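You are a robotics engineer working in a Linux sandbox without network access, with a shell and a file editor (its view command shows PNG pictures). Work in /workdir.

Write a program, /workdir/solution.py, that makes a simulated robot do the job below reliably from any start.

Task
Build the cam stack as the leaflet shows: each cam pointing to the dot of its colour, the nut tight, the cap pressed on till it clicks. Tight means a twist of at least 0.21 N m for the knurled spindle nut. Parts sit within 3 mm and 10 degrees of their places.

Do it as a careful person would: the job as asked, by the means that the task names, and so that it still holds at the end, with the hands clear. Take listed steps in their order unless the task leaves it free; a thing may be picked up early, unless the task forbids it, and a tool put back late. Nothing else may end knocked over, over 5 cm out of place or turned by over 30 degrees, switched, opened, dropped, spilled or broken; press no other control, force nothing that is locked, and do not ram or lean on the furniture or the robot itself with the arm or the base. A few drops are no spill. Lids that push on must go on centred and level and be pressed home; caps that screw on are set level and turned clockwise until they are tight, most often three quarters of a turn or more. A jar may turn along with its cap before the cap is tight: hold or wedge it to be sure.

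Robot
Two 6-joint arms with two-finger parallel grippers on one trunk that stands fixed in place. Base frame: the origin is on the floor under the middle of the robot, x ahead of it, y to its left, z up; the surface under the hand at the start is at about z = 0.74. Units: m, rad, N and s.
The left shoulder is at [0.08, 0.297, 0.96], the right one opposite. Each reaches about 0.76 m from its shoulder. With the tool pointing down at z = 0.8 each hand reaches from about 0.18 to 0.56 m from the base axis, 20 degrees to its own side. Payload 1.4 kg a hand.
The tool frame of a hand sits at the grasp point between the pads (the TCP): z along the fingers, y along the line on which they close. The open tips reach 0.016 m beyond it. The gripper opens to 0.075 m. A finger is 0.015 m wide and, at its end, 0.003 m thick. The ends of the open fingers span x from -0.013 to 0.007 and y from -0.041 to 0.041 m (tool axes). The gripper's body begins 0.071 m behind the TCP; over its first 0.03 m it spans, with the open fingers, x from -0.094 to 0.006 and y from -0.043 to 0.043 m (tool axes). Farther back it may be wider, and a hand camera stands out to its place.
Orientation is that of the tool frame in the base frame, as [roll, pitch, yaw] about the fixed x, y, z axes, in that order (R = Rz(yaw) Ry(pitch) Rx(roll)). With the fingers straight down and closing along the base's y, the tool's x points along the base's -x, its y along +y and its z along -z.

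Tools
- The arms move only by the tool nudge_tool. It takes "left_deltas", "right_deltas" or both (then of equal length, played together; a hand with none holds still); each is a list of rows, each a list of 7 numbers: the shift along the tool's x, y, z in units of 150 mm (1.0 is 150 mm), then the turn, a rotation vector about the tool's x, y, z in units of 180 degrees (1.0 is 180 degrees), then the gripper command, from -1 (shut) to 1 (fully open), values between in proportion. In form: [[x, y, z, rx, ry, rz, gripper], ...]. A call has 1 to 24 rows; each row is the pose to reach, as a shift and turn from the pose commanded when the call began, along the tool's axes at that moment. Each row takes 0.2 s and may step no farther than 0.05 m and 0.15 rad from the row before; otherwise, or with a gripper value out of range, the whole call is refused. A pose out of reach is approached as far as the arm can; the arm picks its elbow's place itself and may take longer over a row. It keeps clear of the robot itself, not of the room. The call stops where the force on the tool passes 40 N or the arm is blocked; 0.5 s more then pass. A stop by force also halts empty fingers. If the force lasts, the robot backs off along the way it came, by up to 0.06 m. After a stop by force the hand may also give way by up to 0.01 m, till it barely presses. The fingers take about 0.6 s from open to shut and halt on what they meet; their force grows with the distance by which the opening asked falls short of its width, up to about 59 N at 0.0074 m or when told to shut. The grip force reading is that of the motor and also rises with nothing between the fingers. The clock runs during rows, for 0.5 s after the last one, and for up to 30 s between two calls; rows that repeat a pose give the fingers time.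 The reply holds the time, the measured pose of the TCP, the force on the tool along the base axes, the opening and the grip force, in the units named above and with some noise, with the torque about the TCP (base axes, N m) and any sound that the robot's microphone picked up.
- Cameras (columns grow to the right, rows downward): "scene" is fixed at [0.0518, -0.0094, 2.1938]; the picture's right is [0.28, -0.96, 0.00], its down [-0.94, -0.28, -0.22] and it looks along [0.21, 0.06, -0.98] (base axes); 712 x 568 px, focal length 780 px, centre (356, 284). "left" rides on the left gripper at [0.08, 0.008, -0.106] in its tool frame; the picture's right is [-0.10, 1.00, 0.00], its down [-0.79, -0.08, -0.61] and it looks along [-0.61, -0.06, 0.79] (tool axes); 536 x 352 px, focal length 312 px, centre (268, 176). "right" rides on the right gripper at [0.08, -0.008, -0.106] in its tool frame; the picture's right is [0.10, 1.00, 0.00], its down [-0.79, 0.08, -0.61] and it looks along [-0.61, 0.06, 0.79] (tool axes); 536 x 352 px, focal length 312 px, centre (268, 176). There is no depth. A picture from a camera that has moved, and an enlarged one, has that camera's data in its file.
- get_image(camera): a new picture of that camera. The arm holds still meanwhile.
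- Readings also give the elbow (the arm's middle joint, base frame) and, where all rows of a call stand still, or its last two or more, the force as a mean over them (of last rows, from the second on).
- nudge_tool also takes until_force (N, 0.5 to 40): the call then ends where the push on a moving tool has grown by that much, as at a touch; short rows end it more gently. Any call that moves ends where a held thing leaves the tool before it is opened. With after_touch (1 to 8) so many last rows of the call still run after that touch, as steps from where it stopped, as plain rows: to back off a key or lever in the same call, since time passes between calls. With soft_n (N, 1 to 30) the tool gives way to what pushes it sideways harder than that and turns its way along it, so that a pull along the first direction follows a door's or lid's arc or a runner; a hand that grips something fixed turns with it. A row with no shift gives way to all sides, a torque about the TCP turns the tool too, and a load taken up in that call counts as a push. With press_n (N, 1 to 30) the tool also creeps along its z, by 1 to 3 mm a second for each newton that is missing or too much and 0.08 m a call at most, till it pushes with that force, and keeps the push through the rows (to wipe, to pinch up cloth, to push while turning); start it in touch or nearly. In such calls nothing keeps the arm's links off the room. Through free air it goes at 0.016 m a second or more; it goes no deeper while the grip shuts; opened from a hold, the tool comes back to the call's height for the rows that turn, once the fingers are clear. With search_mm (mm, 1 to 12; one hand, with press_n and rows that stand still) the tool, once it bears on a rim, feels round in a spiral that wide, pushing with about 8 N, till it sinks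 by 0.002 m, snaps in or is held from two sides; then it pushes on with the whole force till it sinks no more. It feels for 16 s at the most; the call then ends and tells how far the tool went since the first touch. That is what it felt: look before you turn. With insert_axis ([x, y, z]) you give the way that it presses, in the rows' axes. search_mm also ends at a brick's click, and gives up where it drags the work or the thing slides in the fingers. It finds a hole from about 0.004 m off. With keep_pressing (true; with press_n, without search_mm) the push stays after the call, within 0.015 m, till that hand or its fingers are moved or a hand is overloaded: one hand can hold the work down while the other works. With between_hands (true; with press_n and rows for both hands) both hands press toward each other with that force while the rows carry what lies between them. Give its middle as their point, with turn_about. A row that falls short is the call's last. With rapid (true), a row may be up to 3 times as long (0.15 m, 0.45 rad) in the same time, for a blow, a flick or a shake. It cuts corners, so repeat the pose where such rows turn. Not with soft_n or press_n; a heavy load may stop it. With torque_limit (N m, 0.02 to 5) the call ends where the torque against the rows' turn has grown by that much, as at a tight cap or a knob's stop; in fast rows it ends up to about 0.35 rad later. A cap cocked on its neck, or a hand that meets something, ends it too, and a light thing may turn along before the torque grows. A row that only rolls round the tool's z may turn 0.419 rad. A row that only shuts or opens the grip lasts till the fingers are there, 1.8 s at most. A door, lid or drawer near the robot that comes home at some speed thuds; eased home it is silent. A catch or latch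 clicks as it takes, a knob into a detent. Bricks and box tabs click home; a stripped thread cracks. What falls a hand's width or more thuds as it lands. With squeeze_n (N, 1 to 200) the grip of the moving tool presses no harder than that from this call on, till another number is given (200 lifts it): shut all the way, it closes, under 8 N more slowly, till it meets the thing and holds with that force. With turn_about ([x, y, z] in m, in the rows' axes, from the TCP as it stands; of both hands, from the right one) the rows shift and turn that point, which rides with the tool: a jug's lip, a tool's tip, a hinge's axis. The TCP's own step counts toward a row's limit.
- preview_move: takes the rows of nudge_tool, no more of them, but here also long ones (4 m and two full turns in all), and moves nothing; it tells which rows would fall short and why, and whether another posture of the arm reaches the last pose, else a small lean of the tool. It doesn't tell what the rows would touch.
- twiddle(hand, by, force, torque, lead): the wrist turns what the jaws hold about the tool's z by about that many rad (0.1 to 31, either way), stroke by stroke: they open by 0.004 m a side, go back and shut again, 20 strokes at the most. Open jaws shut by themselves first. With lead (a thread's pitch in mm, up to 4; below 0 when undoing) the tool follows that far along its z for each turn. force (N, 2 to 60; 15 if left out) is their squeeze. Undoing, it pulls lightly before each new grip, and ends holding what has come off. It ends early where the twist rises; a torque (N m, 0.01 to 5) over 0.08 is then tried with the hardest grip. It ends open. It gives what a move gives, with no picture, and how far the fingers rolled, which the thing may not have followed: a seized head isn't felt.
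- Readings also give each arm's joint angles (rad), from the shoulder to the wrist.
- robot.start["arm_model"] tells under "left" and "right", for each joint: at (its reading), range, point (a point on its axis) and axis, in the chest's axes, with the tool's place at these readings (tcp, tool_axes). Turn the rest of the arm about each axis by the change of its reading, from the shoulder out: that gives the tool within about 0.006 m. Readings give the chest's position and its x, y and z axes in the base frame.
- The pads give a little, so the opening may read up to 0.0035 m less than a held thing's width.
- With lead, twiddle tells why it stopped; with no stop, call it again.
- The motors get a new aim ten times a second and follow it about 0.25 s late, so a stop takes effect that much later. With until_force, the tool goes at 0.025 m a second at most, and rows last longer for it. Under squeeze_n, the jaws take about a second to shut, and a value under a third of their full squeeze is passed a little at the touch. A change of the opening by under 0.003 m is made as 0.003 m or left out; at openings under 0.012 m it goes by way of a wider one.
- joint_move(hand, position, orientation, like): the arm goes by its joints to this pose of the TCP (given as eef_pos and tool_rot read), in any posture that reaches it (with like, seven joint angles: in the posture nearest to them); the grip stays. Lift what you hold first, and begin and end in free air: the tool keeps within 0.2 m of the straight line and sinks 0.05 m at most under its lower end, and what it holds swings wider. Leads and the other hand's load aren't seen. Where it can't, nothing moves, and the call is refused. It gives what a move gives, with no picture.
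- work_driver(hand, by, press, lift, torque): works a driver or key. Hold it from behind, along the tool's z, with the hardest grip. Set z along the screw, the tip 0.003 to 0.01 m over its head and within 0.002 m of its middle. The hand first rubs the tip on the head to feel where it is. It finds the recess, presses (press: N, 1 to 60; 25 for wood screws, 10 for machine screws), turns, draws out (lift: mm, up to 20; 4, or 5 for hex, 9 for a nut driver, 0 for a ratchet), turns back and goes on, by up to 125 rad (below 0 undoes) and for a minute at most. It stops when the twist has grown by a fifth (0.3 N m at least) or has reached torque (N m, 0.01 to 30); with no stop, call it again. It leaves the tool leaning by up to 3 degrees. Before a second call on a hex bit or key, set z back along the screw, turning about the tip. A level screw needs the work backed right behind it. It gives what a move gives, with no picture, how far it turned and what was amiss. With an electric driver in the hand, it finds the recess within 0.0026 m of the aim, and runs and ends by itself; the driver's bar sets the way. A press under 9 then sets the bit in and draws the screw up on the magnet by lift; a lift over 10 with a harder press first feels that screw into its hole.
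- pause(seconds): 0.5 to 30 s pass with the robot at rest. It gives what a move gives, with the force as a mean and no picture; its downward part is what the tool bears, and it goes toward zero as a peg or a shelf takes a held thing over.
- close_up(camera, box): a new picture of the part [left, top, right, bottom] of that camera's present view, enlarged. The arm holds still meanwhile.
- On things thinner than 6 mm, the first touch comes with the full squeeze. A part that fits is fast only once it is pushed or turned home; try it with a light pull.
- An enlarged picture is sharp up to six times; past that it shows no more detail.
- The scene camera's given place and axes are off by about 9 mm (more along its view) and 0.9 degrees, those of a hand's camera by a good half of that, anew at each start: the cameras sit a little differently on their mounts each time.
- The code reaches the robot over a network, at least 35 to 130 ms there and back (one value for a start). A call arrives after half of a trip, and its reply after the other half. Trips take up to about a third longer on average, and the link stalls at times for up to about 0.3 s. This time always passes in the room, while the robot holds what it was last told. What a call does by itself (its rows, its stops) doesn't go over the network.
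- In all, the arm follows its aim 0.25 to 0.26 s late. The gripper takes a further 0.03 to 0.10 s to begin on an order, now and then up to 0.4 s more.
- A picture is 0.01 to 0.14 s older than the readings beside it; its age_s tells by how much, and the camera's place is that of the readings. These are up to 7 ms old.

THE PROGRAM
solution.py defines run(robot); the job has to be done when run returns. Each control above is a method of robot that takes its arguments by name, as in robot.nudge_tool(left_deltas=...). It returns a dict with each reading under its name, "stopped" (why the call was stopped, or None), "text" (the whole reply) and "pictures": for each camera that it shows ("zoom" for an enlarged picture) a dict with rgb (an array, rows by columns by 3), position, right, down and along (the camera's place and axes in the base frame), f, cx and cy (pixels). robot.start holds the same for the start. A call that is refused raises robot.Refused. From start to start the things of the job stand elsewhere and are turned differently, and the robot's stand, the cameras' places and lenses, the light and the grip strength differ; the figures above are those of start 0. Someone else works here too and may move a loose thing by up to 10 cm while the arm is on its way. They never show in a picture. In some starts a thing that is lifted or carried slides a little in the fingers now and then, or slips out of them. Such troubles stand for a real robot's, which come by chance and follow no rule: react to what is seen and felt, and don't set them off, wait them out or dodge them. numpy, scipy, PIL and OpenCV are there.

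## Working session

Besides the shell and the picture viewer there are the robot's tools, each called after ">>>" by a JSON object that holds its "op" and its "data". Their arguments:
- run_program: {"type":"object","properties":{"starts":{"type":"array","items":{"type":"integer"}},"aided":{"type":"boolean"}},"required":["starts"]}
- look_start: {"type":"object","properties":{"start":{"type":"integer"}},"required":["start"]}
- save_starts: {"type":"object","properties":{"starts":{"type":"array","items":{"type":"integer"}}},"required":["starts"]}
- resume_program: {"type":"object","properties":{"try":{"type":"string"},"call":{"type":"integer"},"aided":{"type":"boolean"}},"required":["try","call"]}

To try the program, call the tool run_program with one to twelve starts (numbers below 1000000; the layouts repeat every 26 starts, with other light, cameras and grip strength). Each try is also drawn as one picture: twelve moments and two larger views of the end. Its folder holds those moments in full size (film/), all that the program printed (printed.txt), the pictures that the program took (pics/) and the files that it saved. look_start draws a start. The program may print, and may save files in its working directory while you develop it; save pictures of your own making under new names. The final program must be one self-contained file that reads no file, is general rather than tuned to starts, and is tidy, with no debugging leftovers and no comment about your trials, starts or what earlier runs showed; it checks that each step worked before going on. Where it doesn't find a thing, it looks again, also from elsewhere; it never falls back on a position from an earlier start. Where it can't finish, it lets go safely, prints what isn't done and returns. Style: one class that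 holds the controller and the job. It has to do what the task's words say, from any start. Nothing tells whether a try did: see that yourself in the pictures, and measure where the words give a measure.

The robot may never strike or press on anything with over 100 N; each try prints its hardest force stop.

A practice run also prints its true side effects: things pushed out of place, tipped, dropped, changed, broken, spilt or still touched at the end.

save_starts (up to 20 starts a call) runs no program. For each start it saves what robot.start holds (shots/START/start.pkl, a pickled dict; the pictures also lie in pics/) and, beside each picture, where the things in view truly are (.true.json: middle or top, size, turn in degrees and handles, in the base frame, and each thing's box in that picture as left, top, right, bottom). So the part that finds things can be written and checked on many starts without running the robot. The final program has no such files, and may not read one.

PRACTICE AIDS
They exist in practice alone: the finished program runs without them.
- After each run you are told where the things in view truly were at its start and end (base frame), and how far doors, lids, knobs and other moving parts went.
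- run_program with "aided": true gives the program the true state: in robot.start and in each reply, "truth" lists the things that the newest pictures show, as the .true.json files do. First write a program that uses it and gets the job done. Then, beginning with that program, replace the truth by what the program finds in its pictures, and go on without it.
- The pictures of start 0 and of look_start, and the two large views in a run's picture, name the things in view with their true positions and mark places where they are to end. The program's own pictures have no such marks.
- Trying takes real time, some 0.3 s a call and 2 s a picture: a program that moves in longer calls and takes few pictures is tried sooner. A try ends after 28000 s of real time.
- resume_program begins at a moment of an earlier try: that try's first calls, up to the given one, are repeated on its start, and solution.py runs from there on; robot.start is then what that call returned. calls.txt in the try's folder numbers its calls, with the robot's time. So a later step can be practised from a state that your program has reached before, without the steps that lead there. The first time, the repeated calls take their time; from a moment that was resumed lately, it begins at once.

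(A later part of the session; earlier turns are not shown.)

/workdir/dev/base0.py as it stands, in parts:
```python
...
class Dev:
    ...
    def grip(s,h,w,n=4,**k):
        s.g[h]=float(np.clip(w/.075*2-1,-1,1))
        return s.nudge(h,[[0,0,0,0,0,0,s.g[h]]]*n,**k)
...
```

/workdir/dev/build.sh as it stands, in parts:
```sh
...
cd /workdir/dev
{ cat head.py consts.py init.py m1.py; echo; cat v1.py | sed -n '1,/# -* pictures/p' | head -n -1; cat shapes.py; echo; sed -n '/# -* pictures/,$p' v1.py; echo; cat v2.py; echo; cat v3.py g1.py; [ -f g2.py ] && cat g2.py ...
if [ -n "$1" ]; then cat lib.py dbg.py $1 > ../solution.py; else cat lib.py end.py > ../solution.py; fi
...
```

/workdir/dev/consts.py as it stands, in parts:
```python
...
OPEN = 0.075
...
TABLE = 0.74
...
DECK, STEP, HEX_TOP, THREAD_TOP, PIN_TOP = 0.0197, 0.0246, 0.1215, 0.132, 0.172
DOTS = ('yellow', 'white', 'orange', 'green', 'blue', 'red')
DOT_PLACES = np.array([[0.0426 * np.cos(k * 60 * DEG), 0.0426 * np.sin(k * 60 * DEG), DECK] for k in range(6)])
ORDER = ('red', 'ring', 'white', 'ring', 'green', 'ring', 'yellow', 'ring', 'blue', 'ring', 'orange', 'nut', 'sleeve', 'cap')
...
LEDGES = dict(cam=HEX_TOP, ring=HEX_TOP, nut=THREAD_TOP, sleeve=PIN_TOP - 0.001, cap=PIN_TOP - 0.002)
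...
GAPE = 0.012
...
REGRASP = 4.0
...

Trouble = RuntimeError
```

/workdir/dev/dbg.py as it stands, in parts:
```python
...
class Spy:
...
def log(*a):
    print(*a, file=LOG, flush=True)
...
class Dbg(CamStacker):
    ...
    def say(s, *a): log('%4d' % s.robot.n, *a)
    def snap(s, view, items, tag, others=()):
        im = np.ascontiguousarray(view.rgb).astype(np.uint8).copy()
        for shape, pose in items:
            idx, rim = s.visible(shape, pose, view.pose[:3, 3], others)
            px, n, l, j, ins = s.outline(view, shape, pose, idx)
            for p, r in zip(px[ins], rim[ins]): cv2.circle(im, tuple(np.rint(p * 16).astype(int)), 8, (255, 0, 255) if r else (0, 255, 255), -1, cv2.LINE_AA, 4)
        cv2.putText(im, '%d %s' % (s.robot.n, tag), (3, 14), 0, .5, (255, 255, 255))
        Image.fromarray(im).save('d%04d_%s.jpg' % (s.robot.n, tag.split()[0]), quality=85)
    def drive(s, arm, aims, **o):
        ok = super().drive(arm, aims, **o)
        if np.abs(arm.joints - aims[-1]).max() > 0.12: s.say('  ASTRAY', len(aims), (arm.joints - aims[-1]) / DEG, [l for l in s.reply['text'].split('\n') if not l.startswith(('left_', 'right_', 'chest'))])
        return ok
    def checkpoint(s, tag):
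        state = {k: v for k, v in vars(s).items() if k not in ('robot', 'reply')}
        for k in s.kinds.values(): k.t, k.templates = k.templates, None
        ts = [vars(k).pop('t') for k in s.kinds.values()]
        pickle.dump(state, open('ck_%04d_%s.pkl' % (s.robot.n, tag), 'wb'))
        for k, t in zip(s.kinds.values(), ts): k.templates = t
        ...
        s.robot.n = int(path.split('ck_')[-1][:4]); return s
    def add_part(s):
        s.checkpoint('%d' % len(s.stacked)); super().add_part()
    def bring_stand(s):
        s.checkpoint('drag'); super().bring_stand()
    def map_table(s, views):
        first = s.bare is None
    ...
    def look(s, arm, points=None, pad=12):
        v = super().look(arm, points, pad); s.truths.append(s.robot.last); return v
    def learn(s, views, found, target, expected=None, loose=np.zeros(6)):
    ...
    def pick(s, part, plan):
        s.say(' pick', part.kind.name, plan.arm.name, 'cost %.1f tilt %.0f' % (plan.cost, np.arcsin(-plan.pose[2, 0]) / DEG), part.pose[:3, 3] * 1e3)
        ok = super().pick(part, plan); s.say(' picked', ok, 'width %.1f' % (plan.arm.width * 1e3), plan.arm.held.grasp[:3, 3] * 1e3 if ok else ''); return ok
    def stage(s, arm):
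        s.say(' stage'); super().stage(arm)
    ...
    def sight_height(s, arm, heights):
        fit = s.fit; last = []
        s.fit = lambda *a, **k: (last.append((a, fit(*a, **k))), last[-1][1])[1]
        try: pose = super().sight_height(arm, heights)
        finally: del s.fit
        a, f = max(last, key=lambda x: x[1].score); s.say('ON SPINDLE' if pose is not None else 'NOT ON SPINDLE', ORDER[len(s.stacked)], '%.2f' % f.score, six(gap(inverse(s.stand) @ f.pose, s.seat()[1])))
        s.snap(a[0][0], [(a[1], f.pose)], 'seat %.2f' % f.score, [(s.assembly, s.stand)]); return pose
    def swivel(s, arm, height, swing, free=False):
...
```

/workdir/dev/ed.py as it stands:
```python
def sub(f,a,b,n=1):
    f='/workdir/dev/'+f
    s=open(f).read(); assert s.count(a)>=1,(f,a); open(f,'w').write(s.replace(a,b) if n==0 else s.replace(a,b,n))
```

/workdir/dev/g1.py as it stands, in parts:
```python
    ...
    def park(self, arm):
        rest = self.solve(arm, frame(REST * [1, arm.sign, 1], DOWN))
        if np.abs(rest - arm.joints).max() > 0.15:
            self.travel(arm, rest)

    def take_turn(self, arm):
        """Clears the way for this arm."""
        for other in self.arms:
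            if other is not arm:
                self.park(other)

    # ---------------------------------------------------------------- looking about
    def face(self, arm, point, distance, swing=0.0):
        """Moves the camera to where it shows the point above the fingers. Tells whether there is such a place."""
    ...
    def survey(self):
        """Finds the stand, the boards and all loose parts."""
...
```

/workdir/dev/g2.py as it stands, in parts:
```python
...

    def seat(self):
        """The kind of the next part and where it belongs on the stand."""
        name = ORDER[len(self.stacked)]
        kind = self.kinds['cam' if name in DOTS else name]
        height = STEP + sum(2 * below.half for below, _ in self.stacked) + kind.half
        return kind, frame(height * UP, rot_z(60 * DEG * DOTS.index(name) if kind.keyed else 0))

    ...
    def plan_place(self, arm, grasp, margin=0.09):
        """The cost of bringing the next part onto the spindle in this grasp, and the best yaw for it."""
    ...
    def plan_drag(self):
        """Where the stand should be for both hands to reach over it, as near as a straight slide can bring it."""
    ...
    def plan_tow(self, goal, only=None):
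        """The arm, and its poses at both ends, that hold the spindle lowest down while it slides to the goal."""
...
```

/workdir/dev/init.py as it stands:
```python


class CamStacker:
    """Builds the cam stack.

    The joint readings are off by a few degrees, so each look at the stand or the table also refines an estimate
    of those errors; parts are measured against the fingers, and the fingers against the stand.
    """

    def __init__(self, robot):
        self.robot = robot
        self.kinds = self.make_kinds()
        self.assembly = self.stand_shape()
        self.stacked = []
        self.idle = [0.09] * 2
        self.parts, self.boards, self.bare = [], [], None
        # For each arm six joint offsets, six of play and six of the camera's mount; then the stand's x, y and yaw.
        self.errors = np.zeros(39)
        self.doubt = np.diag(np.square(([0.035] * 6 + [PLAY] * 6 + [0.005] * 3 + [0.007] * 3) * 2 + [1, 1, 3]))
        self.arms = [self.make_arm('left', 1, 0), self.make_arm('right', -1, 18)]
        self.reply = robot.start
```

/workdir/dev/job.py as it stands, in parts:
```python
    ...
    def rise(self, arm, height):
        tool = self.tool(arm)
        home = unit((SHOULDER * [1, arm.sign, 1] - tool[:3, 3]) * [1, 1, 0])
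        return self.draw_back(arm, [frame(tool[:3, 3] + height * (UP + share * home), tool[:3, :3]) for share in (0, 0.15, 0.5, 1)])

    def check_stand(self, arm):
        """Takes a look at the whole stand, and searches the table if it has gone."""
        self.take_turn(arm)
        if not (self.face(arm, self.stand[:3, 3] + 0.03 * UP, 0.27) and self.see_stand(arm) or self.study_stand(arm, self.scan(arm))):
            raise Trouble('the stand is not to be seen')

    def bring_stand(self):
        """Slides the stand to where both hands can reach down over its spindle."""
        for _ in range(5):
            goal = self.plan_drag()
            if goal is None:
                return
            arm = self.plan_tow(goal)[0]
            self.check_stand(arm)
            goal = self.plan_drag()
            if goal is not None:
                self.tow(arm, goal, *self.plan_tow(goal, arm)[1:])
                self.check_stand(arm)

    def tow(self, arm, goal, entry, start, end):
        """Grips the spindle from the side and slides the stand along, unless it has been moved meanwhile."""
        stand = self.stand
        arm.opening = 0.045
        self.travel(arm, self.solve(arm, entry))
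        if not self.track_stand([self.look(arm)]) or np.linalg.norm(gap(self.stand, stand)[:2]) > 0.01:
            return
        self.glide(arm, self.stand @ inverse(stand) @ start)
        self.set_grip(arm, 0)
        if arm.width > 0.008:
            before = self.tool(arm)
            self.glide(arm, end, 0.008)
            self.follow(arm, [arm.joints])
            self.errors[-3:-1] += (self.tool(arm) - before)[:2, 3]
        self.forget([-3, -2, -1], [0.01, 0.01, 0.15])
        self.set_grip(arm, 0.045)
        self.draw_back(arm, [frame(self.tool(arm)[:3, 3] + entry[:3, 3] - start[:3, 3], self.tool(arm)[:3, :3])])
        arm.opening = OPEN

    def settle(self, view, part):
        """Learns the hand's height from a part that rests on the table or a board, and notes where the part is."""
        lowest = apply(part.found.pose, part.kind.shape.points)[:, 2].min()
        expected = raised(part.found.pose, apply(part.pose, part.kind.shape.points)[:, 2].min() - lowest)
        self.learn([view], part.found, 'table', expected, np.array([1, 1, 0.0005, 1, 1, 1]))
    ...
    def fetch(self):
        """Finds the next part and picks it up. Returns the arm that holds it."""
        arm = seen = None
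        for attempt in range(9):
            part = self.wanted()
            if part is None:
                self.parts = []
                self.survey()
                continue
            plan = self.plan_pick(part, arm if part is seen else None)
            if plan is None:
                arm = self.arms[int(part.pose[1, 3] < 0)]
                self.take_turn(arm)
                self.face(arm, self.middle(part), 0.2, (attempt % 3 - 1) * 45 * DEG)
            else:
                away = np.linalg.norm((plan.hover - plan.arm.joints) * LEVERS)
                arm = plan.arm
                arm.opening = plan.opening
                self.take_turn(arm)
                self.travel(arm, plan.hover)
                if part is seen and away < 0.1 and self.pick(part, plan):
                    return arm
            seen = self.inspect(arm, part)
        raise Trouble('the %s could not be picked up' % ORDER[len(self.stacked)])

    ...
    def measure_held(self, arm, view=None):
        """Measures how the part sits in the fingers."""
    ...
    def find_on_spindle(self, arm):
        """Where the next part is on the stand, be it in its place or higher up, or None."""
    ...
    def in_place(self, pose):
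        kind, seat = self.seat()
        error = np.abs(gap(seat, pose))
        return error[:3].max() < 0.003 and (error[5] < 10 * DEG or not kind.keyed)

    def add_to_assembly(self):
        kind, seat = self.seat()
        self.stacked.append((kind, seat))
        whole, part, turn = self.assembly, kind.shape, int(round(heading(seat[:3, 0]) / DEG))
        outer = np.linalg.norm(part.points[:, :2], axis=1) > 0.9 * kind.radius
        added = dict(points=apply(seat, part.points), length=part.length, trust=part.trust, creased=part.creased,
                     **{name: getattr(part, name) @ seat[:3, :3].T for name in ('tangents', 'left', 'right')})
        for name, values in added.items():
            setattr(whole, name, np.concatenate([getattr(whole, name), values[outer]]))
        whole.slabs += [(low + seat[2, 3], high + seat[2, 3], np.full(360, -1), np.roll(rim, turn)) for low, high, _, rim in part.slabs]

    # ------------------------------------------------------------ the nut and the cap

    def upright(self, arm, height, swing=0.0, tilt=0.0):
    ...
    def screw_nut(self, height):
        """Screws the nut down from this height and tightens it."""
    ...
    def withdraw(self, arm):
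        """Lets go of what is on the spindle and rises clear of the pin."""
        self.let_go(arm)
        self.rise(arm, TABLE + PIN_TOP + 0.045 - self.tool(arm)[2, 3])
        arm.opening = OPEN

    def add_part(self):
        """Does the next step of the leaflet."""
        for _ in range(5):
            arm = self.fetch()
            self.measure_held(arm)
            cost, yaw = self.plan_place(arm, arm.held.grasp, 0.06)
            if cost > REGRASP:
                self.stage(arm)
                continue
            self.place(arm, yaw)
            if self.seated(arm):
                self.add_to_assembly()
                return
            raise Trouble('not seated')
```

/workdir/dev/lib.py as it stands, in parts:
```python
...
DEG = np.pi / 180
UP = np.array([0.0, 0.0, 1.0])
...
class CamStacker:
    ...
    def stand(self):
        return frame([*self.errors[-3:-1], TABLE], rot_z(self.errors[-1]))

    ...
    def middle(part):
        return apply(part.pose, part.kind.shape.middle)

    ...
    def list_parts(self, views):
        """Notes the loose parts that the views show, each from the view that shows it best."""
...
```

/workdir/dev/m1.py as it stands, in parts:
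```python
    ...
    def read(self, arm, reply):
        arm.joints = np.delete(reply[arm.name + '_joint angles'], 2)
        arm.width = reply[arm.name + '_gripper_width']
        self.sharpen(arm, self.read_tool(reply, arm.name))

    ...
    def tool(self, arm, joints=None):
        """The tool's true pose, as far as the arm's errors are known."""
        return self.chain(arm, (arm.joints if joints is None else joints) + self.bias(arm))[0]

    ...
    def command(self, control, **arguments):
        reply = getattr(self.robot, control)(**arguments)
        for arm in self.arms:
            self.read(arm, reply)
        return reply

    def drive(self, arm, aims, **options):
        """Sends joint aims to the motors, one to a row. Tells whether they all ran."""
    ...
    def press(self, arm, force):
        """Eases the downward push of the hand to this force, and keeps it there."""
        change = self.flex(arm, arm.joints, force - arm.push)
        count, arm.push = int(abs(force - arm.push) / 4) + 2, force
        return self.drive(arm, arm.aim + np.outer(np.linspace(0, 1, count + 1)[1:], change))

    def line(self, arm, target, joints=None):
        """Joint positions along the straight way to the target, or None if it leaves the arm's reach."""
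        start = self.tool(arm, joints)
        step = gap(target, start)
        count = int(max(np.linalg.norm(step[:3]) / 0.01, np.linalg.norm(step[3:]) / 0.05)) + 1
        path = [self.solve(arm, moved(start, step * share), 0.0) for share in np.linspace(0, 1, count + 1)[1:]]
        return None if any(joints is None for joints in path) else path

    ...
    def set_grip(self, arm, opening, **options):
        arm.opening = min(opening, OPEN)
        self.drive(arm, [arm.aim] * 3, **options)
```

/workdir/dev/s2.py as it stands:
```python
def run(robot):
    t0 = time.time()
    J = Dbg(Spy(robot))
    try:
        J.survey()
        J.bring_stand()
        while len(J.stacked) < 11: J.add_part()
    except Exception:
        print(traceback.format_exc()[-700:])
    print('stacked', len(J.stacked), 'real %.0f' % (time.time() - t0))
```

View /workdir/runs/035_start6/film.png

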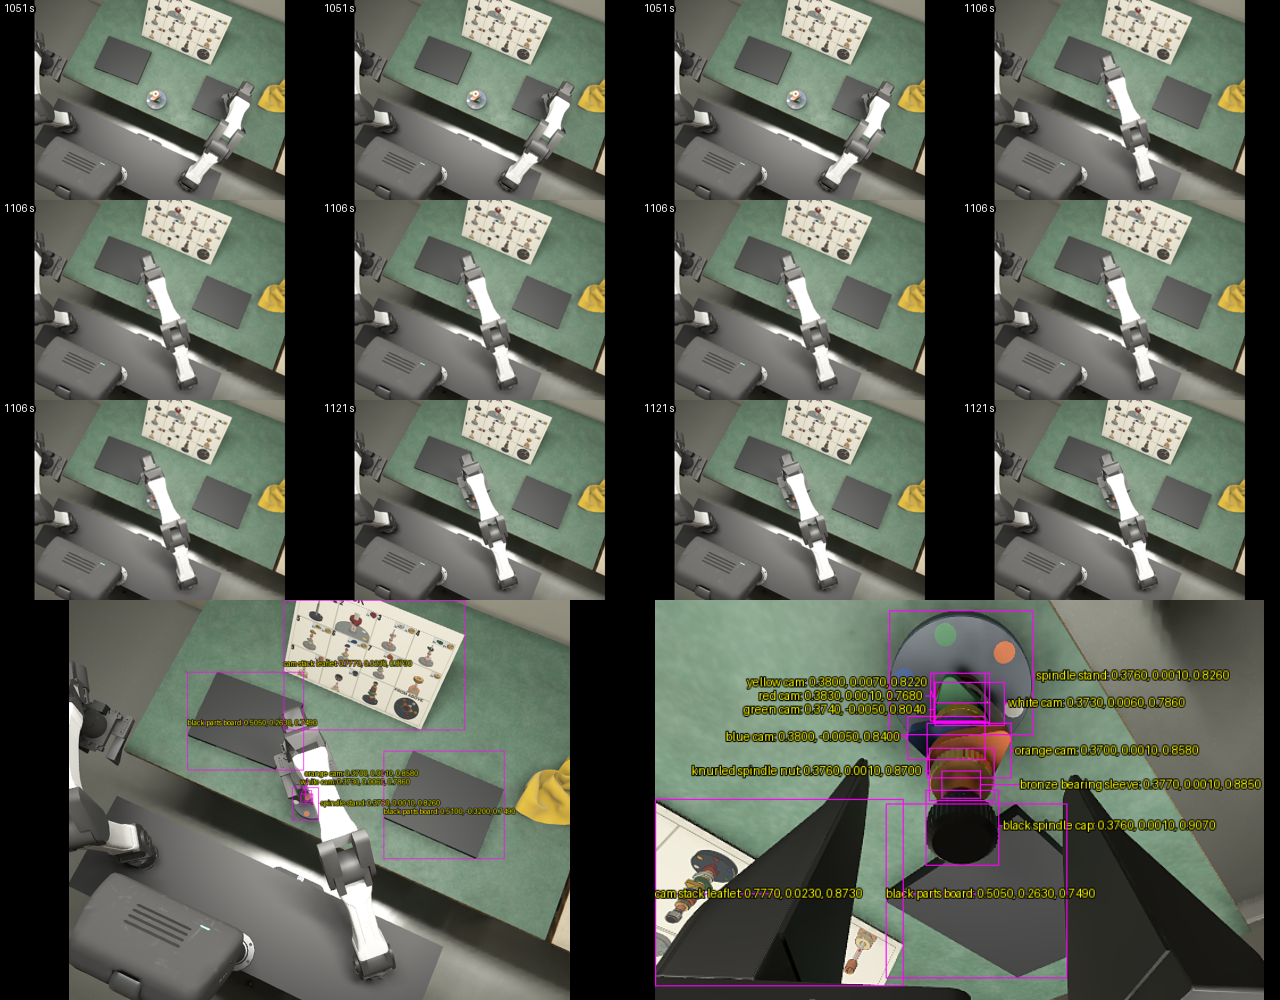

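```bash
cd /workdir/dev && cat > /tmp/e.py <<'EOF'
import sys; sys.path.insert(0, '/workdir/dev')
from ed import sub
s = open('job.py').read()
s = s[:s.index('    def add_part(self):')]
s += '''    def press_cap(self, arm):
        """Pushes the held cap down harder and harder until it clicks."""
        self.sounds = ''
        for force in range(6, 34, 4):
            self.press(arm, force)
            if 'snap' in self.sounds and force > 12:
                break
        self.press(arm, 0)
        self.clicked = 'snap' in self.sounds

    # ------------------------------------------------------------------- the job

    def deliver(self, arm):
        """Puts the held part on the spindle, or sets it down for a better grip."""
        self.measure_held(arm)
        cost, yaw = self.plan_place(arm, arm.held.grasp, 0.06)
        if cost > REGRASP:
            return self.stage(arm)
        self.unchecked = True
        self.place(arm, yaw)
        if arm.held.name == 'cap':
            self.press_cap(arm)
        self.withdraw(arm)

    def check_step(self, arm):
        """Looks where the part has come to rest, and finishes the step or takes the part off again."""
        kind = self.seat()[0]
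        if self.clicked:
            return self.add_to_assembly()
        pose = self.find_on_spindle(arm)
        if pose is None:
            self.unchecked = False
            self.look_around(arm, self.stand[:3, 3])
            raise Trouble('the %s is not on the spindle' % kind.name)
        if kind.name == 'nut' and pose[2, 3] < THREAD_TOP + kind.half + 0.004:
            if not self.screw_nut(pose[2, 3]):
                raise Trouble('the nut is not tight')
        elif not self.in_place(pose):
            self.take_off(arm, pose)
            raise Trouble('the %s did not go home' % kind.name)
        self.add_to_assembly()

    def advance(self):
        """Takes the job one move further."""
        if self.hand.held is not None:
            self.deliver(self.hand)
        elif self.unchecked:
            self.check_step(self.hand)
        else:
            if np.linalg.norm(self.stand[:2, 3] - self.berth) > 0.02:
                self.bring_stand()
            self.fetch()

    def look_around(self, arm, place):
        """Lists the parts that lie near the place."""
        arm.opening = OPEN
        for swing in (-35 * DEG, 35 * DEG):
            if self.face(arm, place, 0.32, swing):
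                self.list_parts([self.look(arm)])

    def get_clear(self, arm):
        """After a setback: eases off, keeps hold of what is still in the fingers, and rises into free air."""
        self.press(arm, 0)
        if arm.held is not None and arm.width < arm.held.kind.radius:
            arm.held, self.lost = None, self.tool(arm)[:3, 3] * [1, 1, 0] + TABLE * UP
        if arm.held is None and arm.opening < arm.width + 0.004:
            self.set_grip(arm, arm.width + GAPE)
        place = self.tool(arm)[:3, 3]
        above = PIN_TOP + 0.045 if np.linalg.norm((place - self.stand[:3, 3])[:2]) < 0.04 else 0.08
        if place[2] < TABLE + above:
            self.rise(arm, TABLE + above - place[2])

    def recover(self):
        """Takes stock after a setback: where the stand is, and where a part that slipped out has fallen."""
        self.get_clear(self.hand)
        if self.bare is None:
            return self.survey()
        self.check_stand(self.hand)
        if self.lost is not None:
            self.look_around(self.hand, self.lost)
            self.lost = None

    def finish(self):
        """Sets down whatever is still held and takes both hands away."""
        self.get_clear(self.hand)
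        if self.hand.held is not None:
            self.stage(self.hand)
        for arm in self.arms:
            arm.opening = OPEN
            self.park(arm)

    def attempt(self, action):
        """Runs the action and tells whether it went through."""
        try:
            action()
        except Exception as trouble:
            print('Setback: %s.' % trouble)
            return False
        return True

    def run(self):
        sound, setbacks, moves = self.attempt(self.survey), 0, {}
        while len(self.stacked) < len(ORDER) and setbacks < SETBACKS and moves.setdefault(len(self.stacked), 0) < MOVES:
            moves[len(self.stacked)] += 1
            setbacks += not sound
            sound = self.attempt(self.advance if sound else self.recover)
        self.attempt(self.finish)
        left = ORDER[len(self.stacked):]
        print('Not done: %s.' % ', '.join(left) if left else 'The cam stack is built.')
'''
open('job.py', 'w').write(s)
sub('job.py', '''        arm.opening = OPEN
        for swing in (-35 * DEG, 35 * DEG):
            if self.face(arm, self.middle(part), 0.32, swing):
                self.list_parts([self.look(arm)])
        return None
''', '''        self.look_around(arm, self.middle(part))
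        return None
''')
sub('job.py', '''        self.stacked.append((kind, seat))
''', '''        self.stacked.append((kind, seat))
        self.unchecked = False
''')
sub('job.py', '''            goal = self.plan_drag()
            if goal is None:
                return
            arm = self.plan_tow(goal)[0]
''', '''            goal = self.plan_drag()
            if goal is None:
                break
            arm = self.plan_tow(goal)[0]
''')
sub('job.py', '''                self.check_stand(arm)

    def tow(''', '''                self.check_stand(arm)
        self.berth = self.stand[:2, 3]

    def tow(''')
sub('job.py', '''        """Finds the next part and picks it up. Returns the arm that holds it."""''', '''        """Finds the next part and picks it up."""''')
sub('job.py', '''self.pick(part, plan):
                    return arm
''', '''self.pick(part, plan):
                    return
''')
sub('g1.py', '''        """Clears the way for this arm."""
        for other in self.arms:
            if other is not arm:
                self.park(other)
''', '''        """Clears the way for this arm and makes it the working one."""
        for other in self.arms:
            if other is not arm:
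                self.park(other)
        self.hand = arm
''')
sub('g2.py' if 'def seat' in open('g2.py').read() else 'g1.py', '''        height = STEP + sum(2 * below.half for below, _ in self.stacked) + kind.half
''', '''        height = kind.half + (PIN_TOP - CAP_DEPTH if name == 'cap' else STEP + sum(2 * below.half for below, _ in self.stacked))
''')
sub('consts.py', '''DOTS = (''', '''CAP_DEPTH = 0.016
DOTS = (''')
sub('consts.py', '''Trouble = RuntimeError''', '''# When to give up: after so many setbacks in all, or so many moves on one step of the leaflet.
SETBACKS = 30
MOVES = 40

Trouble = RuntimeError''')
sub('init.py', '''        self.reply = robot.start
''', '''        self.hand, self.reply, self.sounds = self.arms[0], robot.start, ''
        self.berth, self.lost, self.unchecked, self.clicked = np.zeros(2), None, False, False
''')
sub('m1.py', '''        for arm in self.arms:
            self.read(arm, reply)
        return reply
''', '''        for arm in self.arms:
            self.read(arm, reply)
        self.sounds += ''.join(line for line in reply['text'].splitlines() if line.startswith('heard'))
        return reply
''')
sub('job.py', '''    # ------------------------------------------------------------ the nut and the cap
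''', '''    def take_off(self, arm, pose):
        """Lifts a part that has not gone home off the spindle."""
        raise Trouble('the %s is stuck on the spindle' % ORDER[len(self.stacked)])

    # ------------------------------------------------------------ the nut and the cap
''')
open('end.py', 'w').write('''

def run(robot):
    CamStacker(robot).run()
''')
sub('dbg.py', '''    def add_part(s):
        s.checkpoint('%d' % len(s.stacked)); super().add_part()
    def bring_stand(s):
        s.checkpoint('drag'); super().bring_stand()
''', '''    def advance(s):
        s.checkpoint('%d%s' % (len(s.stacked), 'h' if s.hand.held else 'u' if s.unchecked else '')); super().advance()
    def recover(s):
        s.checkpoint('%dr' % len(s.stacked)); super().recover()
    def attempt(s, action):
        def wrapped():
            try: action()
            except Exception as e:
                s.say('SETBACK', repr(e), ' < '.join(f.name for f in traceback.extract_tb(e.__traceback__)[:0:-1]))
                if not isinstance(e, Trouble): log(traceback.format_exc())
                s.setbacks = getattr(s, 'setbacks', 0) + 1
                if s.setbacks > 5: raise SystemExit
                raise
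        return super().attempt(wrapped)
    def add_to_assembly(s):
        super().add_to_assembly()
        s.say('DONE', ORDER[len(s.stacked) - 1], 't %.0f' % s.robot.t)
        if len(s.stacked) < 14 and s.last_view is not None:
            look = s.look; s.look = lambda *a: s.last_view; s.negative = True
            kind, seat = s.seat(); ledge = LEDGES[kind.name] + kind.half
            try: s.sight_height(s.hand, np.r_[np.arange(seat[2, 3], min(ledge, seat[2, 3] + 0.012), 0.005)])
            finally: del s.look; s.negative = False
    negative = False
    last_view = None
''')
sub('dbg.py', '''s.truths.append(s.robot.last); return v''', '''s.truths.append(s.robot.last); s.last_view = v; return v''')
sub('dbg.py', '''if k not in ('robot', 'reply')}''', '''if k not in ('robot', 'reply', 'last_view', 'verbose', 'setbacks')}''')
sub('dbg.py', '''s.say('ON SPINDLE' if pose is not None else 'NOT ON SPINDLE',''', '''s.say(('neg ' if s.negative else '') + ('ON SPINDLE' if pose is not None else 'not on spindle'),''')
sub('dbg.py', '''        s.snap(a[0][0], [(a[1], f.pose)], 'seat %.2f' % f.score, [(s.assembly, s.stand)]); return pose''', '''        if not s.negative: s.snap(a[0][0], [(a[1], f.pose)], 'seat %.2f' % f.score, [(s.assembly, s.stand)])
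        return pose''')
sub('dbg.py', '''> 0.12: s.say(''', '''> 0.12 and not arm.push: s.say(''')
open('s2.py', 'w').write('''def run(robot):
    t0 = time.time()
    J = Dbg(Spy(robot))
    try: J.run()
    except SystemExit: pass
    print('stacked', len(J.stacked), 'real %.0f' % (time.time() - t0))
''')
EOF
python3 /tmp/e.py && ./build.sh s2.py
```

```text
(no output)
```

>>> {"op": "run_program", "data": {"starts": [7,0,18,22], "aided": true}}

```text
start 7: the program ran to its end; ended at 1091 s after 630 calls; force stops 0; side effects: none; picture: runs/036_start7/film.png
truly, at the start (base frame, m): spindle stand middle [0.553, 0.081, 0.826], turned 25.0 degrees; red cam middle [0.556, 0.313, 0.762], turned 71.0 degrees; brass spacer ring middle [0.503, -0.161, 0.762], turned -70.0 degrees; white cam middle [0.374, 0.361, 0.744], turned 79.0 degrees; brass spacer ring middle [0.545, -0.184, 0.762], turned -180.0 degrees; green cam middle [0.452, 0.28, 0.762], turned -175.0 degrees; brass spacer ring middle [0.523, -0.406, 0.744], turned 35.0 degrees; yellow cam middle [0.563, 0.223, 0.762], turned 21.0 degrees; brass spacer ring middle [0.622, -0.076, 0.744], turned 104.0 degrees; blue cam middle [0.556, 0.434, 0.762], turned 114.0 degrees; brass spacer ring middle [0.506, -0.329, 0.762], turned -75.0 degrees; orange cam middle [0.461, 0.215, 0.762], turned 106.0 degrees; bronze bearing sleeve middle [0.386, -0.306, 0.747], turned 160.0 degrees; knurled spindle nut middle [0.55, -0.251, 0.765], turned -90.0 degrees; black spindle cap middle [0.449, -0.376, 0.751], turned -124.0 degrees; black parts board middle [0.508, 0.305, 0.749], turned -88.0 degrees
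truly, at the end (base frame, m): spindle stand middle [0.388, 0.011, 0.826], turned 16.0 degrees; red cam middle [0.392, 0.007, 0.768], turned -45.0 degrees; white cam middle [0.389, 0.018, 0.786], turned 76.0 degrees; green cam middle [0.381, 0.01, 0.804], turned -165.0 degrees; yellow cam middle [0.394, 0.013, 0.822], turned 15.0 degrees; blue cam middle [0.386, 0.005, 0.84], turned -107.0 degrees; orange cam middle [0.384, 0.016, 0.858], turned 130.0 degrees; bronze bearing sleeve middle [0.388, 0.011, 0.885], turned -144.0 degrees; knurled spindle nut middle [0.388, 0.011, 0.87], turned -81.0 degrees; black spindle cap middle [0.388, 0.011, 0.907], turned -39.0 degrees; black parts board middle [0.508, 0.305, 0.749], turned -88.0 degrees; black parts board middle [0.51, -0.22, 0.749], turned -90.0 degrees
The cam stack is built.
stacked 14 real 2197

start 0: the program ran to its end; ended at 1504 s after 718 calls; force stops 0; side effects: none; picture: runs/036_start0/film.png
truly, at the start (base frame, m): spindle stand middle [0.532, 0.128, 0.826], turned -39.0 degrees; red cam middle [0.519, 0.431, 0.762], turned -90.0 degrees; brass spacer ring middle [0.368, -0.114, 0.762], turned 31.0 degrees; white cam middle [0.343, 0.338, 0.744], turned 44.0 degrees; brass spacer ring middle [0.426, -0.152, 0.762], turned 98.0 degrees; green cam middle [0.368, 0.223, 0.744], turned 9.0 degrees; brass spacer ring middle [0.334, -0.204, 0.762], turned 134.0 degrees; yellow cam middle [0.53, 0.257, 0.755], turned -175.0 degrees; brass spacer ring middle [0.467, -0.022, 0.744], turned -74.0 degrees; blue cam middle [0.487, 0.541, 0.755], turned -110.0 degrees; brass spacer ring middle [0.334, -0.314, 0.744], turned -176.0 degrees; orange cam middle [0.323, 0.446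, 0.744], turned 97.0 degrees; bronze bearing sleeve middle [0.489, -0.248, 0.765], turned 55.0 degrees; knurled spindle nut middle [0.467, -0.206, 0.765], turned -92.0 degrees; black spindle cap middle [0.39, -0.32, 0.751], turned 126.0 degrees; black parts board middle [0.428, -0.174, 0.749], turned -92.0 degrees
truly, at the end (base frame, m): spindle stand middle [0.377, 0.044, 0.826], turned -44.0 degrees; red cam middle [0.375, 0.038, 0.768], turned -104.0 degrees; white cam middle [0.383, 0.046, 0.786], turned 16.0 degrees; brass spacer ring middle [0.377, 0.044, 0.813], turned 138.0 degrees; green cam middle [0.372, 0.049, 0.804], turned 137.0 degrees; yellow cam middle [0.382, 0.04, 0.822], turned -40.0 degrees; blue cam middle [0.371, 0.042, 0.84], turned -162.0 degrees; brass spacer ring middle [0.377, 0.044, 0.849], turned 162.0 degrees; orange cam middle [0.378, 0.05, 0.858], turned 80.0 degrees; bronze bearing sleeve middle [0.49, -0.248, 0.765], turned 55.0 degrees; knurled spindle nut middle [0.377, 0.044, 0.871], turned 31.0 degrees; black spindle cap middle [0.39, -0.32, 0.751], turned 126.0 degrees; black parts board middle [0.429, -0.174, 0.749], turned -91.0 degrees; duster middle [0.621, -0.434, 0.757], its own corners [[0.685, -0.503, 0.741], [0.721, -0.427, 0.749], [0.531, -0.388, 0.741], [0.56, -0.526, 0.741]], 27% lying open; black parts board middle [0.47, 0.392, 0.749], turned -85.0 degrees; cam stack leaflet middle [0.741, 0.02, 0.873], turned -88.0 degrees
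Setback: the yellow could not be picked up.
Setback: the yellow could not be picked up.
Setback: the nut is not where it should be.
Setback: the nut is not on the spindle.
Setback: the nut could not be picked up.
stacked 11 real 2699

start 18: the program ran to its end; ended at 902 s after 551 calls; force stops 0; side effects: none; picture: runs/036_start18/film.png
truly, at the start (base frame, m): spindle stand middle [0.547, -0.017, 0.826], turned 84.0 degrees; red cam middle [0.603, 0.319, 0.762], turned 73.0 degrees; brass spacer ring middle [0.484, -0.141, 0.762], turned -84.0 degrees; white cam middle [0.469, 0.183, 0.762], turned 53.0 degrees; brass spacer ring middle [0.481, -0.412, 0.752], turned -153.0 degrees; green cam middle [0.454, 0.433, 0.762], turned -173.0 degrees; brass spacer ring middle [0.557, -0.316, 0.762], turned -89.0 degrees; yellow cam middle [0.612, 0.229, 0.762], turned 22.0 degrees; brass spacer ring middle [0.54, -0.156, 0.762], turned -177.0 degrees; blue cam middle [0.601, 0.403, 0.762], turned 47.0 degrees; brass spacer ring middle [0.429, -0.285, 0.744], turned -152.0 degrees; orange cam middle [0.522, 0.274, 0.762], turned 37.0 degrees; bronze bearing sleeve middle [0.45, -0.231, 0.765], turned 144.0 degrees; knurled spindle nut middle [0.597, -0.281, 0.765], turned -81.0 degrees; black spindle cap middle [0.415, -0.369, 0.751], turned 112.0 degrees; black parts board middle [0.555, 0.31, 0.749], turned -87.0 degrees
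truly, at the end (base frame, m): spindle stand middle [0.405, 0.01, 0.826], turned 75.0 degrees; red cam middle [0.411, 0.012, 0.768], turned 16.0 degrees; white cam middle [0.401, 0.015, 0.786], turned 136.0 degrees; green cam middle [0.403, 0.004, 0.804], turned -105.0 degrees; yellow cam middle [0.407, 0.017, 0.822], turned 76.0 degrees; blue cam middle [0.41, 0.006, 0.84], turned -45.0 degrees; orange cam middle [0.399, 0.009, 0.858], turned -164.0 degrees; bronze bearing sleeve middle [0.45, -0.231, 0.765], turned 144.0 degrees; knurled spindle nut middle [0.405, 0.01, 0.879], turned -33.0 degrees; black spindle cap middle [0.415, -0.369, 0.751], turned 112.0 degrees; black parts board middle [0.552, -0.257, 0.749], turned -81.0 degrees; black parts board middle [0.555, 0.31, 0.749], turned -87.0 degrees
Setback: a straight move leaves the reach of the left arm.
Setback: a straight move leaves the reach of the left arm.
Setback: a straight move leaves the reach of the left arm.
Setback: a straight move leaves the reach of the left arm.
Setback: a straight move leaves the reach of the left arm.
stacked 11 real 1305

start 22: the program ran to its end; ended at 1367 s after 786 calls; force stops 0; side effects: none; picture: runs/036_start22/film.png
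truly, at the start (base frame, m): spindle stand middle [0.533, -0.017, 0.826], turned 73.0 degrees; red cam middle [0.542, 0.356, 0.762], turned 170.0 degrees; brass spacer ring middle [0.463, -0.125, 0.752], turned -2.0 degrees; white cam middle [0.363, 0.374, 0.744], turned 34.0 degrees; brass spacer ring middle [0.382, -0.246, 0.744], turned -47.0 degrees; green cam middle [0.37, 0.262, 0.754], turned -164.0 degrees; brass spacer ring middle [0.514, -0.409, 0.752], turned 2.0 degrees; yellow cam middle [0.531, 0.21, 0.762], turned 139.0 degrees; brass spacer ring middle [0.59, -0.193, 0.762], turned 79.0 degrees; blue cam middle [0.552, 0.419, 0.762], turned 39.0 degrees; brass spacer ring middle [0.527, -0.234, 0.762], turned -8.0 degrees; orange cam middle [0.504, 0.298, 0.762], turned 8.0 degrees; bronze bearing sleeve middle [0.565, -0.359, 0.765], turned -78.0 degrees; knurled spindle nut middle [0.55, -0.301, 0.765], turned -90.0 degrees; black spindle cap middle [0.418, -0.438, 0.755], turned -3.0 degrees; black parts board middle [0.494, 0.333, 0.749], turned -95.0 degrees
truly, at the end (base frame, m): spindle stand middle [0.36, -0.019, 0.826], turned 64.0 degrees; white cam middle [0.357, -0.013, 0.786], turned 124.0 degrees; green cam middle [0.357, -0.024, 0.804], turned -117.0 degrees; yellow cam middle [0.363, -0.013, 0.822], turned 63.0 degrees; blue cam middle [0.364, -0.024, 0.84], turned -59.0 degrees; orange cam middle [0.354, -0.018, 0.858], turned 180.0 degrees; bronze bearing sleeve middle [0.36, -0.019, 0.885], turned -74.0 degrees; knurled spindle nut middle [0.36, -0.019, 0.87], turned -140.0 degrees; black spindle cap middle [0.36, -0.019, 0.907], turned 28.0 degrees; black parts board middle [0.494, 0.333, 0.749], turned -95.0 degrees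; black parts board middle [0.51, -0.27, 0.749], turned -90.0 degrees
Setback: the right arm was stopped on its way.
Setback: the ring or the spindle is not where it should be.
Setback: the sleeve or the spindle is not where it should be.
The cam stack is built.
stacked 14 real 2606
```

```bash
cd /workdir/runs; for s in 7 0 18 22; do echo == $s; grep -E "SETBACK|STOPPED|REACH|TEXT|ASTRAY|FAILED|REJECTED|TIGHT|stage|tow " 036_start$s/log.txt | cut -c1-190; done
```

```text
== 7
  46    track FAILED
  52  tow right [539.   82.6] [360.  12.]
 563 TIGHTENED 0.34 idle 0.09
 569    learn left stand 0.68/0.98 [1.8 1.8 2.3|-0.2 -0.2 -6.2] REJECTED
  TEXT 622 heard: snap
== 0
  50  tow right [525.1 130.5] [356.  48.]
 266 SETBACK RuntimeError('the yellow could not be picked up') fetch < advance < advance
 289 SETBACK RuntimeError('the yellow could not be picked up') fetch < advance < advance
 314  stage
 579    track FAILED
 579 SETBACK RuntimeError('the nut is not where it should be') take_nut < run_down < screw_nut < check_step < advance < advance
 591 SETBACK RuntimeError('the nut is not on the spindle') check_step < advance < advance
 651 SETBACK RuntimeError('the nut could not be picked up') fetch < advance < advance
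 718 SETBACK RuntimeError('the nut could not be picked up') fetch < advance < advance
== 18
  50  tow right [555.8 -15.1] [404.  16.]
  62  tow right [416.1   6.3] [404.  16.]
  74  tow right [414.    6.3] [404.  16.]
  86  tow right [412.9   6.7] [404.  16.]
  98  tow right [411.7   8.4] [404.  16.]
 244  stage
 318  stage
 501 SETBACK RuntimeError('a straight move leaves the reach of the left arm') glide < straddle < screw_nut < check_step < advance < advance
 511 SETBACK RuntimeError('a straight move leaves the reach of the left arm') glide < straddle < screw_nut < check_step < advance < advance
 521 SETBACK RuntimeError('a straight move leaves the reach of the left arm') glide < straddle < screw_nut < check_step < advance < advance
 531 SETBACK RuntimeError('a straight move leaves the reach of the left arm') glide < straddle < screw_nut < check_step < advance < advance
 541 SETBACK RuntimeError('a straight move leaves the reach of the left arm') glide < straddle < screw_nut < check_step < advance < advance
 551 SETBACK RuntimeError('a straight move leaves the reach of the left arm') glide < straddle < screw_nut < check_step < advance < advance
== 22
  50    track FAILED
  52  tow right [550.8   0.9] [364.   0.]
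  76  stage
 127  stage
 175  stage
 193  stage
  STOPPED 399 stopped in row 8 (right hand): the arm was blocked; the commanded pose is now the measured one
  TEXT 399 stops so far: 1
 399 SETBACK RuntimeError('the right arm was stopped on its way') travel < face < look_around < inspect < fetch < advance < advance
  TEXT 400 stops so far: 1
  TEXT 401 stops so far: 1
  TEXT 402 stops so far: 1
  TEXT 404 stops so far: 1
  TEXT 406 stops so far: 1
  TEXT 408 stops so far: 1
  TEXT 409 stops so far: 1
  TEXT 411 stops so far: 1
  TEXT 412 stops so far: 1
  TEXT 413 stops so far: 1
  TEXT 414 stops so far: 1
  TEXT 415 stops so far: 1
  TEXT 416 stops so far: 1
  TEXT 417 stops so far: 1
 418  stage
  TEXT 419 stops so far: 1
  TEXT 420 stops so far: 1
  TEXT 421 stops so far: 1
  TEXT 422 stops so far: 1
  TEXT 423 stops so far: 1
  TEXT 424 stops so far: 1
  TEXT 425 stops so far: 1
  TEXT 427 stops so far: 1
  TEXT 428 stops so far: 1
  TEXT 430 stops so far: 1
  TEXT 431 stops so far: 1
  TEXT 432 stops so far: 1
  TEXT 433 stops so far: 1
  TEXT 434 stops so far: 1
  TEXT 436 stops so far: 1
  TEXT 438 stops so far: 1
  TEXT 439 stops so far: 1
  TEXT 440 stops so far: 1
  TEXT 441 stops so far: 1
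  TEXT 442 stops so far: 1
  TEXT 444 stops so far: 1
  TEXT 445 stops so far: 1
  TEXT 446 stops so far: 1
  TEXT 447 stops so far: 1
  TEXT 448 stops so far: 1
  TEXT 449 stops so far: 1
  TEXT 450 stops so far: 1
  TEXT 451 stops so far: 1
  TEXT 452 stops so far: 1
  TEXT 455 stops so far: 1
  TEXT 456 stops so far: 1
  TEXT 458 stops so far: 1
  TEXT 460 stops so far: 1
  TEXT 461 stops so far: 1
  TEXT 463 stops so far: 1
  TEXT 464 stops so far: 1
  TEXT 465 stops so far: 1
  TEXT 466 stops so far: 1
  TEXT 467 stops so far: 1
  TEXT 468 stops so far: 1
  TEXT 470 stops so far: 1
  TEXT 472 stops so far: 1
  TEXT 473 stops so far: 1
  TEXT 474 stops so far: 1
  TEXT 476 stops so far: 1
  TEXT 477 stops so far: 1
  TEXT 478 stops so far: 1
  TEXT 479 stops so far: 1
  TEXT 480 stops so far: 1
  TEXT 481 stops so far: 1
  TEXT 482 stops so far: 1
  TEXT 483 stops so far: 1
  TEXT 484 stops so far: 1
  TEXT 485 stops so far: 1
  TEXT 488 stops so far: 1
  TEXT 489 stops so far: 1
  TEXT 491 stops so far: 1
  TEXT 493 stops so far: 1
  TEXT 495 stops so far: 1
  TEXT 497 stops so far: 1
  TEXT 498 stops so far: 1
  TEXT 500 stops so far: 1
  TEXT 501 stops so far: 1
  TEXT 502 stops so far: 1
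  TEXT 503 stops so far: 1
  TEXT 504 stops so far: 1
  TEXT 505 stops so far: 1
  TEXT 506 stops so far: 1
  TEXT 507 stops so far: 1
  TEXT 509 stops so far: 1
 510    track FAILED
 510 SETBACK RuntimeError('the ring or the spindle is not where it should be') line_up < line_up < slip_over < place < place < deliver < advance < advance
  TEXT 511 stops so far: 1
  TEXT 512 stops so far: 1
  TEXT 513 stops so far: 1
  TEXT 516 stops so far: 1
  TEXT 518 stops so far: 1
  TEXT 519 stops so far: 1
  TEXT 520 stops so far: 1
  TEXT 522 stops so far: 1
  TEXT 523 stops so far: 1
  TEXT 524 stops so far: 1
  TEXT 525 stops so far: 1
  TEXT 526 stops so far: 1
  TEXT 527 stops so far: 1
  TEXT 528 stops so far: 1
  TEXT 529 stops so far: 1
  TEXT 530 stops so far: 1
  TEXT 531 stops so far: 1
  TEXT 532 stops so far: 1
  TEXT 535 stops so far: 1
  TEXT 536 stops so far: 1
  TEXT 538 stops so far: 1
  TEXT 539 stops so far: 1
  TEXT 541 stops so far: 1
  TEXT 542 stops so far: 1
  TEXT 543 stops so far: 1
  TEXT 544 stops so far: 1
  TEXT 545 stops so far: 1
  TEXT 546 stops so far: 1
  TEXT 547 stops so far: 1
  TEXT 548 stops so far: 1
  TEXT 550 stops so far: 1
  TEXT 551 stops so far: 1
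  TEXT 553 stops so far: 1
  TEXT 554 stops so far: 1
  TEXT 555 stops so far: 1
  TEXT 556 stops so far: 1
  TEXT 558 stops so far: 1
  TEXT 559 stops so far: 1
  TEXT 560 stops so far: 1
  TEXT 561 stops so far: 1
  TEXT 562 stops so far: 1
  TEXT 563 stops so far: 1
  TEXT 564 stops so far: 1
  TEXT 565 stops so far: 1
  TEXT 566 stops so far: 1
  TEXT 567 stops so far: 1
  TEXT 568 stops so far: 1
  TEXT 569 stops so far: 1
  TEXT 570 stops so far: 1
  TEXT 573 stops so far: 1
  TEXT 574 stops so far: 1
  TEXT 576 stops so far: 1
  TEXT 577 stops so far: 1
  TEXT 579 stops so far: 1
  TEXT 580 stops so far: 1
  TEXT 581 stops so far: 1
  TEXT 582 stops so far: 1
  TEXT 583 stops so far: 1
  TEXT 584 stops so far: 1
  TEXT 585 stops so far: 1
  TEXT 586 stops so far: 1
  TEXT 588 stops so far: 1
  TEXT 590 stops so far: 1
  TEXT 591 stops so far: 1
  TEXT 592 stops so far: 1
  TEXT 593 stops so far: 1
  TEXT 594 stops so far: 1
  TEXT 595 stops so far: 1
  TEXT 596 stops so far: 1
  TEXT 597 stops so far: 1
  TEXT 598 stops so far: 1
  TEXT 601 stops so far: 1
  TEXT 603 stops so far: 1
  TEXT 604 stops so far: 1
  TEXT 607 stops so far: 1
  TEXT 608 stops so far: 1
  TEXT 609 stops so far: 1
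  TEXT 610 stops so far: 1
  TEXT 611 stops so far: 1
  TEXT 612 stops so far: 1
  TEXT 613 stops so far: 1
  TEXT 614 stops so far: 1
  TEXT 615 stops so far: 1
  TEXT 616 stops so far: 1
  TEXT 617 stops so far: 1
  TEXT 618 stops so far: 1
  TEXT 619 stops so far: 1
  TEXT 620 stops so far: 1
  TEXT 621 stops so far: 1
  TEXT 622 stops so far: 1
  TEXT 623 stops so far: 1
  TEXT 624 stops so far: 1
  TEXT 627 stops so far: 1
  TEXT 628 stops so far: 1
  TEXT 629 stops so far: 1
  TEXT 630 stops so far: 1
  TEXT 631 stops so far: 1
  TEXT 632 stops so far: 1
  TEXT 633 stops so far: 1
  TEXT 634 stops so far: 1
  TEXT 635 stops so far: 1
  TEXT 636 stops so far: 1
  TEXT 637 stops so far: 1
  TEXT 638 stops so far: 1
  TEXT 639 stops so far: 1
  TEXT 640 stops so far: 1
  TEXT 641 stops so far: 1
  TEXT 642 stops so far: 1
  TEXT 645 stops so far: 1
  TEXT 646 stops so far: 1
  TEXT 647 stops so far: 1
  TEXT 648 stops so far: 1
  TEXT 649 stops so far: 1
  TEXT 650 stops so far: 1
  TEXT 651 stops so far: 1
  TEXT 652 stops so far: 1
  TEXT 653 stops so far: 1
  TEXT 654 stops so far: 1
  TEXT 655 stops so far: 1
  TEXT 656 stops so far: 1
  TEXT 657 stops so far: 1
  TEXT 658 stops so far: 1
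  TEXT 659 stops so far: 1
  TEXT 660 stops so far: 1
  TEXT 663 stops so far: 1
  TEXT 664 stops so far: 1
  TEXT 665 stops so far: 1
  TEXT 666 stops so far: 1
  TEXT 667 stops so far: 1
  TEXT 668 stops so far: 1
  TEXT 669 stops so far: 1
  TEXT 670 stops so far: 1
  TEXT 671 stops so far: 1
  TEXT 672 stops so far: 1
  TEXT 673 stops so far: 1
  TEXT 674 stops so far: 1
  TEXT 675 stops so far: 1
  TEXT 676 stops so far: 1
  TEXT 677 stops so far: 1
  TEXT 678 stops so far: 1
  TEXT 681 stops so far: 1
  TEXT 682 stops so far: 1
  TEXT 683 stops so far: 1
  TEXT 684 stops so far: 1
  TEXT 685 stops so far: 1
  TEXT 686 stops so far: 1
  TEXT 687 stops so far: 1
  TEXT 688 stops so far: 1
  TEXT 689 stops so far: 1
  TEXT 690 stops so far: 1
  TEXT 691 stops so far: 1
  TEXT 692 stops so far: 1
  TEXT 693 stops so far: 1
  TEXT 694 stops so far: 1
  TEXT 695 stops so far: 1
  TEXT 696 stops so far: 1
  TEXT 697 stops so far: 1
  TEXT 698 stops so far: 1
  TEXT 699 stops so far: 1
 699 TIGHTENED 0.37 idle 0.09
  TEXT 700 stops so far: 1
  TEXT 701 stops so far: 1
  TEXT 702 stops so far: 1
  TEXT 703 stops so far: 1
 705    learn right stand 0.71/0.99 [0.8 0.4 0.7|-0.0 0.0 -6.8] REJECTED
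  TEXT 706 stops so far: 1
  TEXT 708 stops so far: 1
  TEXT 709 stops so far: 1
  TEXT 711 stops so far: 1
  TEXT 712 stops so far: 1
  TEXT 713 stops so far: 1
  TEXT 714 stops so far: 1
  TEXT 715 stops so far: 1
  TEXT 716 stops so far: 1
  TEXT 718 stops so far: 1
 719    track FAILED
 719 SETBACK RuntimeError('the sleeve or the spindle is not where it should be') line_up < line_up < slip_over < place < place < deliver < advance < advance
  TEXT 720 stops so far: 1
  TEXT 721 stops so far: 1
  TEXT 722 stops so far: 1
  TEXT 725 stops so far: 1
  TEXT 727 stops so far: 1
  TEXT 728 stops so far: 1
  TEXT 729 stops so far: 1
  TEXT 730 stops so far: 1
  TEXT 731 stops so far: 1
  TEXT 732 stops so far: 1
  TEXT 733 stops so far: 1
  TEXT 734 stops so far: 1
  TEXT 737 stops so far: 1
  TEXT 738 stops so far: 1
  TEXT 740 stops so far: 1
  TEXT 741 stops so far: 1
  TEXT 743 stops so far: 1
  TEXT 744 stops so far: 1
  TEXT 745 stops so far: 1
  TEXT 746 stops so far: 1
  TEXT 747 stops so far: 1
  TEXT 748 stops so far: 1
  TEXT 749 stops so far: 1
 750  stage
  TEXT 751 stops so far: 1
  TEXT 752 stops so far: 1
  TEXT 753 stops so far: 1
  TEXT 754 stops so far: 1
  TEXT 755 stops so far: 1
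  TEXT 756 stops so far: 1
  TEXT 757 stops so far: 1
  TEXT 759 stops so far: 1
  TEXT 760 stops so far: 1
  TEXT 762 stops so far: 1
  TEXT 763 stops so far: 1
  TEXT 764 stops so far: 1
  TEXT 765 stops so far: 1
  TEXT 766 stops so far: 1
  TEXT 767 stops so far: 1
  TEXT 768 stops so far: 1
  TEXT 770 stops so far: 1
  TEXT 772 stops so far: 1
  TEXT 773 stops so far: 1
  TEXT 774 stops so far: 1
  TEXT 775 stops so far: 1
  TEXT 776 stops so far: 1
  TEXT 777 heard: snap
  TEXT 777 stops so far: 1
  TEXT 778 stops so far: 1
  TEXT 779 stops so far: 1
  TEXT 780 stops so far: 1
  TEXT 781 stops so far: 1
  TEXT 782 stops so far: 1
  TEXT 783 stops so far: 1
  TEXT 784 stops so far: 1
  TEXT 785 stops so far: 1
  TEXT 786 stops so far: 1
```

```bash
cd /workdir/runs; for s in 7 0 18 22; do echo == $s; grep -iE "on spindle" 036_start$s/log.txt | awk '{ if ($2=="neg") printf "(%s) ", ($3=="ON"? $6 : $7); else printf "%s:%s ", ($2=="ON"? $4 : "NOT-" $5), ($2=="ON"? $5 : $6) }'; echo; grep -cE "lined" 036_start$s/log.txt; done
```

```text
== 7
red:0.82 (0.16) ring:0.80 (0.12) white:0.83 (0.15) ring:0.75 (0.13) green:0.70 (0.13) ring:0.82 (0.11) yellow:0.84 (0.13) ring:0.79 (0.09) blue:0.82 (0.11) ring:0.79 (0.16) orange:0.79 (0.06) nut:0.66 nut:0.63 nut:0.74 nut:0.60 nut:0.59 nut:0.68 (0.16) sleeve:0.70 (0.04) 
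27
== 0
red:0.73 (0.17) ring:0.71 (0.18) white:0.88 (0.17) ring:0.75 (0.18) green:0.89 (0.22) ring:0.76 (0.12) yellow:0.90 (0.23) ring:0.71 (0.12) blue:0.86 (0.16) ring:0.77 (0.13) orange:0.76 (0.13) nut:0.68 nut:0.70 nut:0.65 nut:0.68 nut:0.71 NOT-nut:0.32 
24
== 18
red:0.81 (0.18) ring:0.86 (0.16) white:0.81 (0.14) ring:0.80 (0.10) green:0.69 (0.12) ring:0.79 (0.11) yellow:0.72 (0.11) ring:0.71 (0.11) blue:0.67 (0.12) ring:0.79 (0.09) orange:0.77 (0.07) nut:0.67 nut:0.72 nut:0.69 nut:0.71 nut:0.70 nut:0.69 
23
== 22
red:0.81 (0.23) ring:0.75 (0.14) white:0.85 (0.20) ring:0.81 (0.15) green:0.79 (0.21) ring:0.75 (0.10) yellow:0.81 (0.21) ring:0.73 (0.09) blue:0.82 (0.23) ring:0.80 (0.11) orange:0.73 (0.15) nut:0.65 nut:0.55 nut:0.67 nut:0.71 nut:0.64 nut:0.64 (0.17) sleeve:0.70 (0.05) 
26
```

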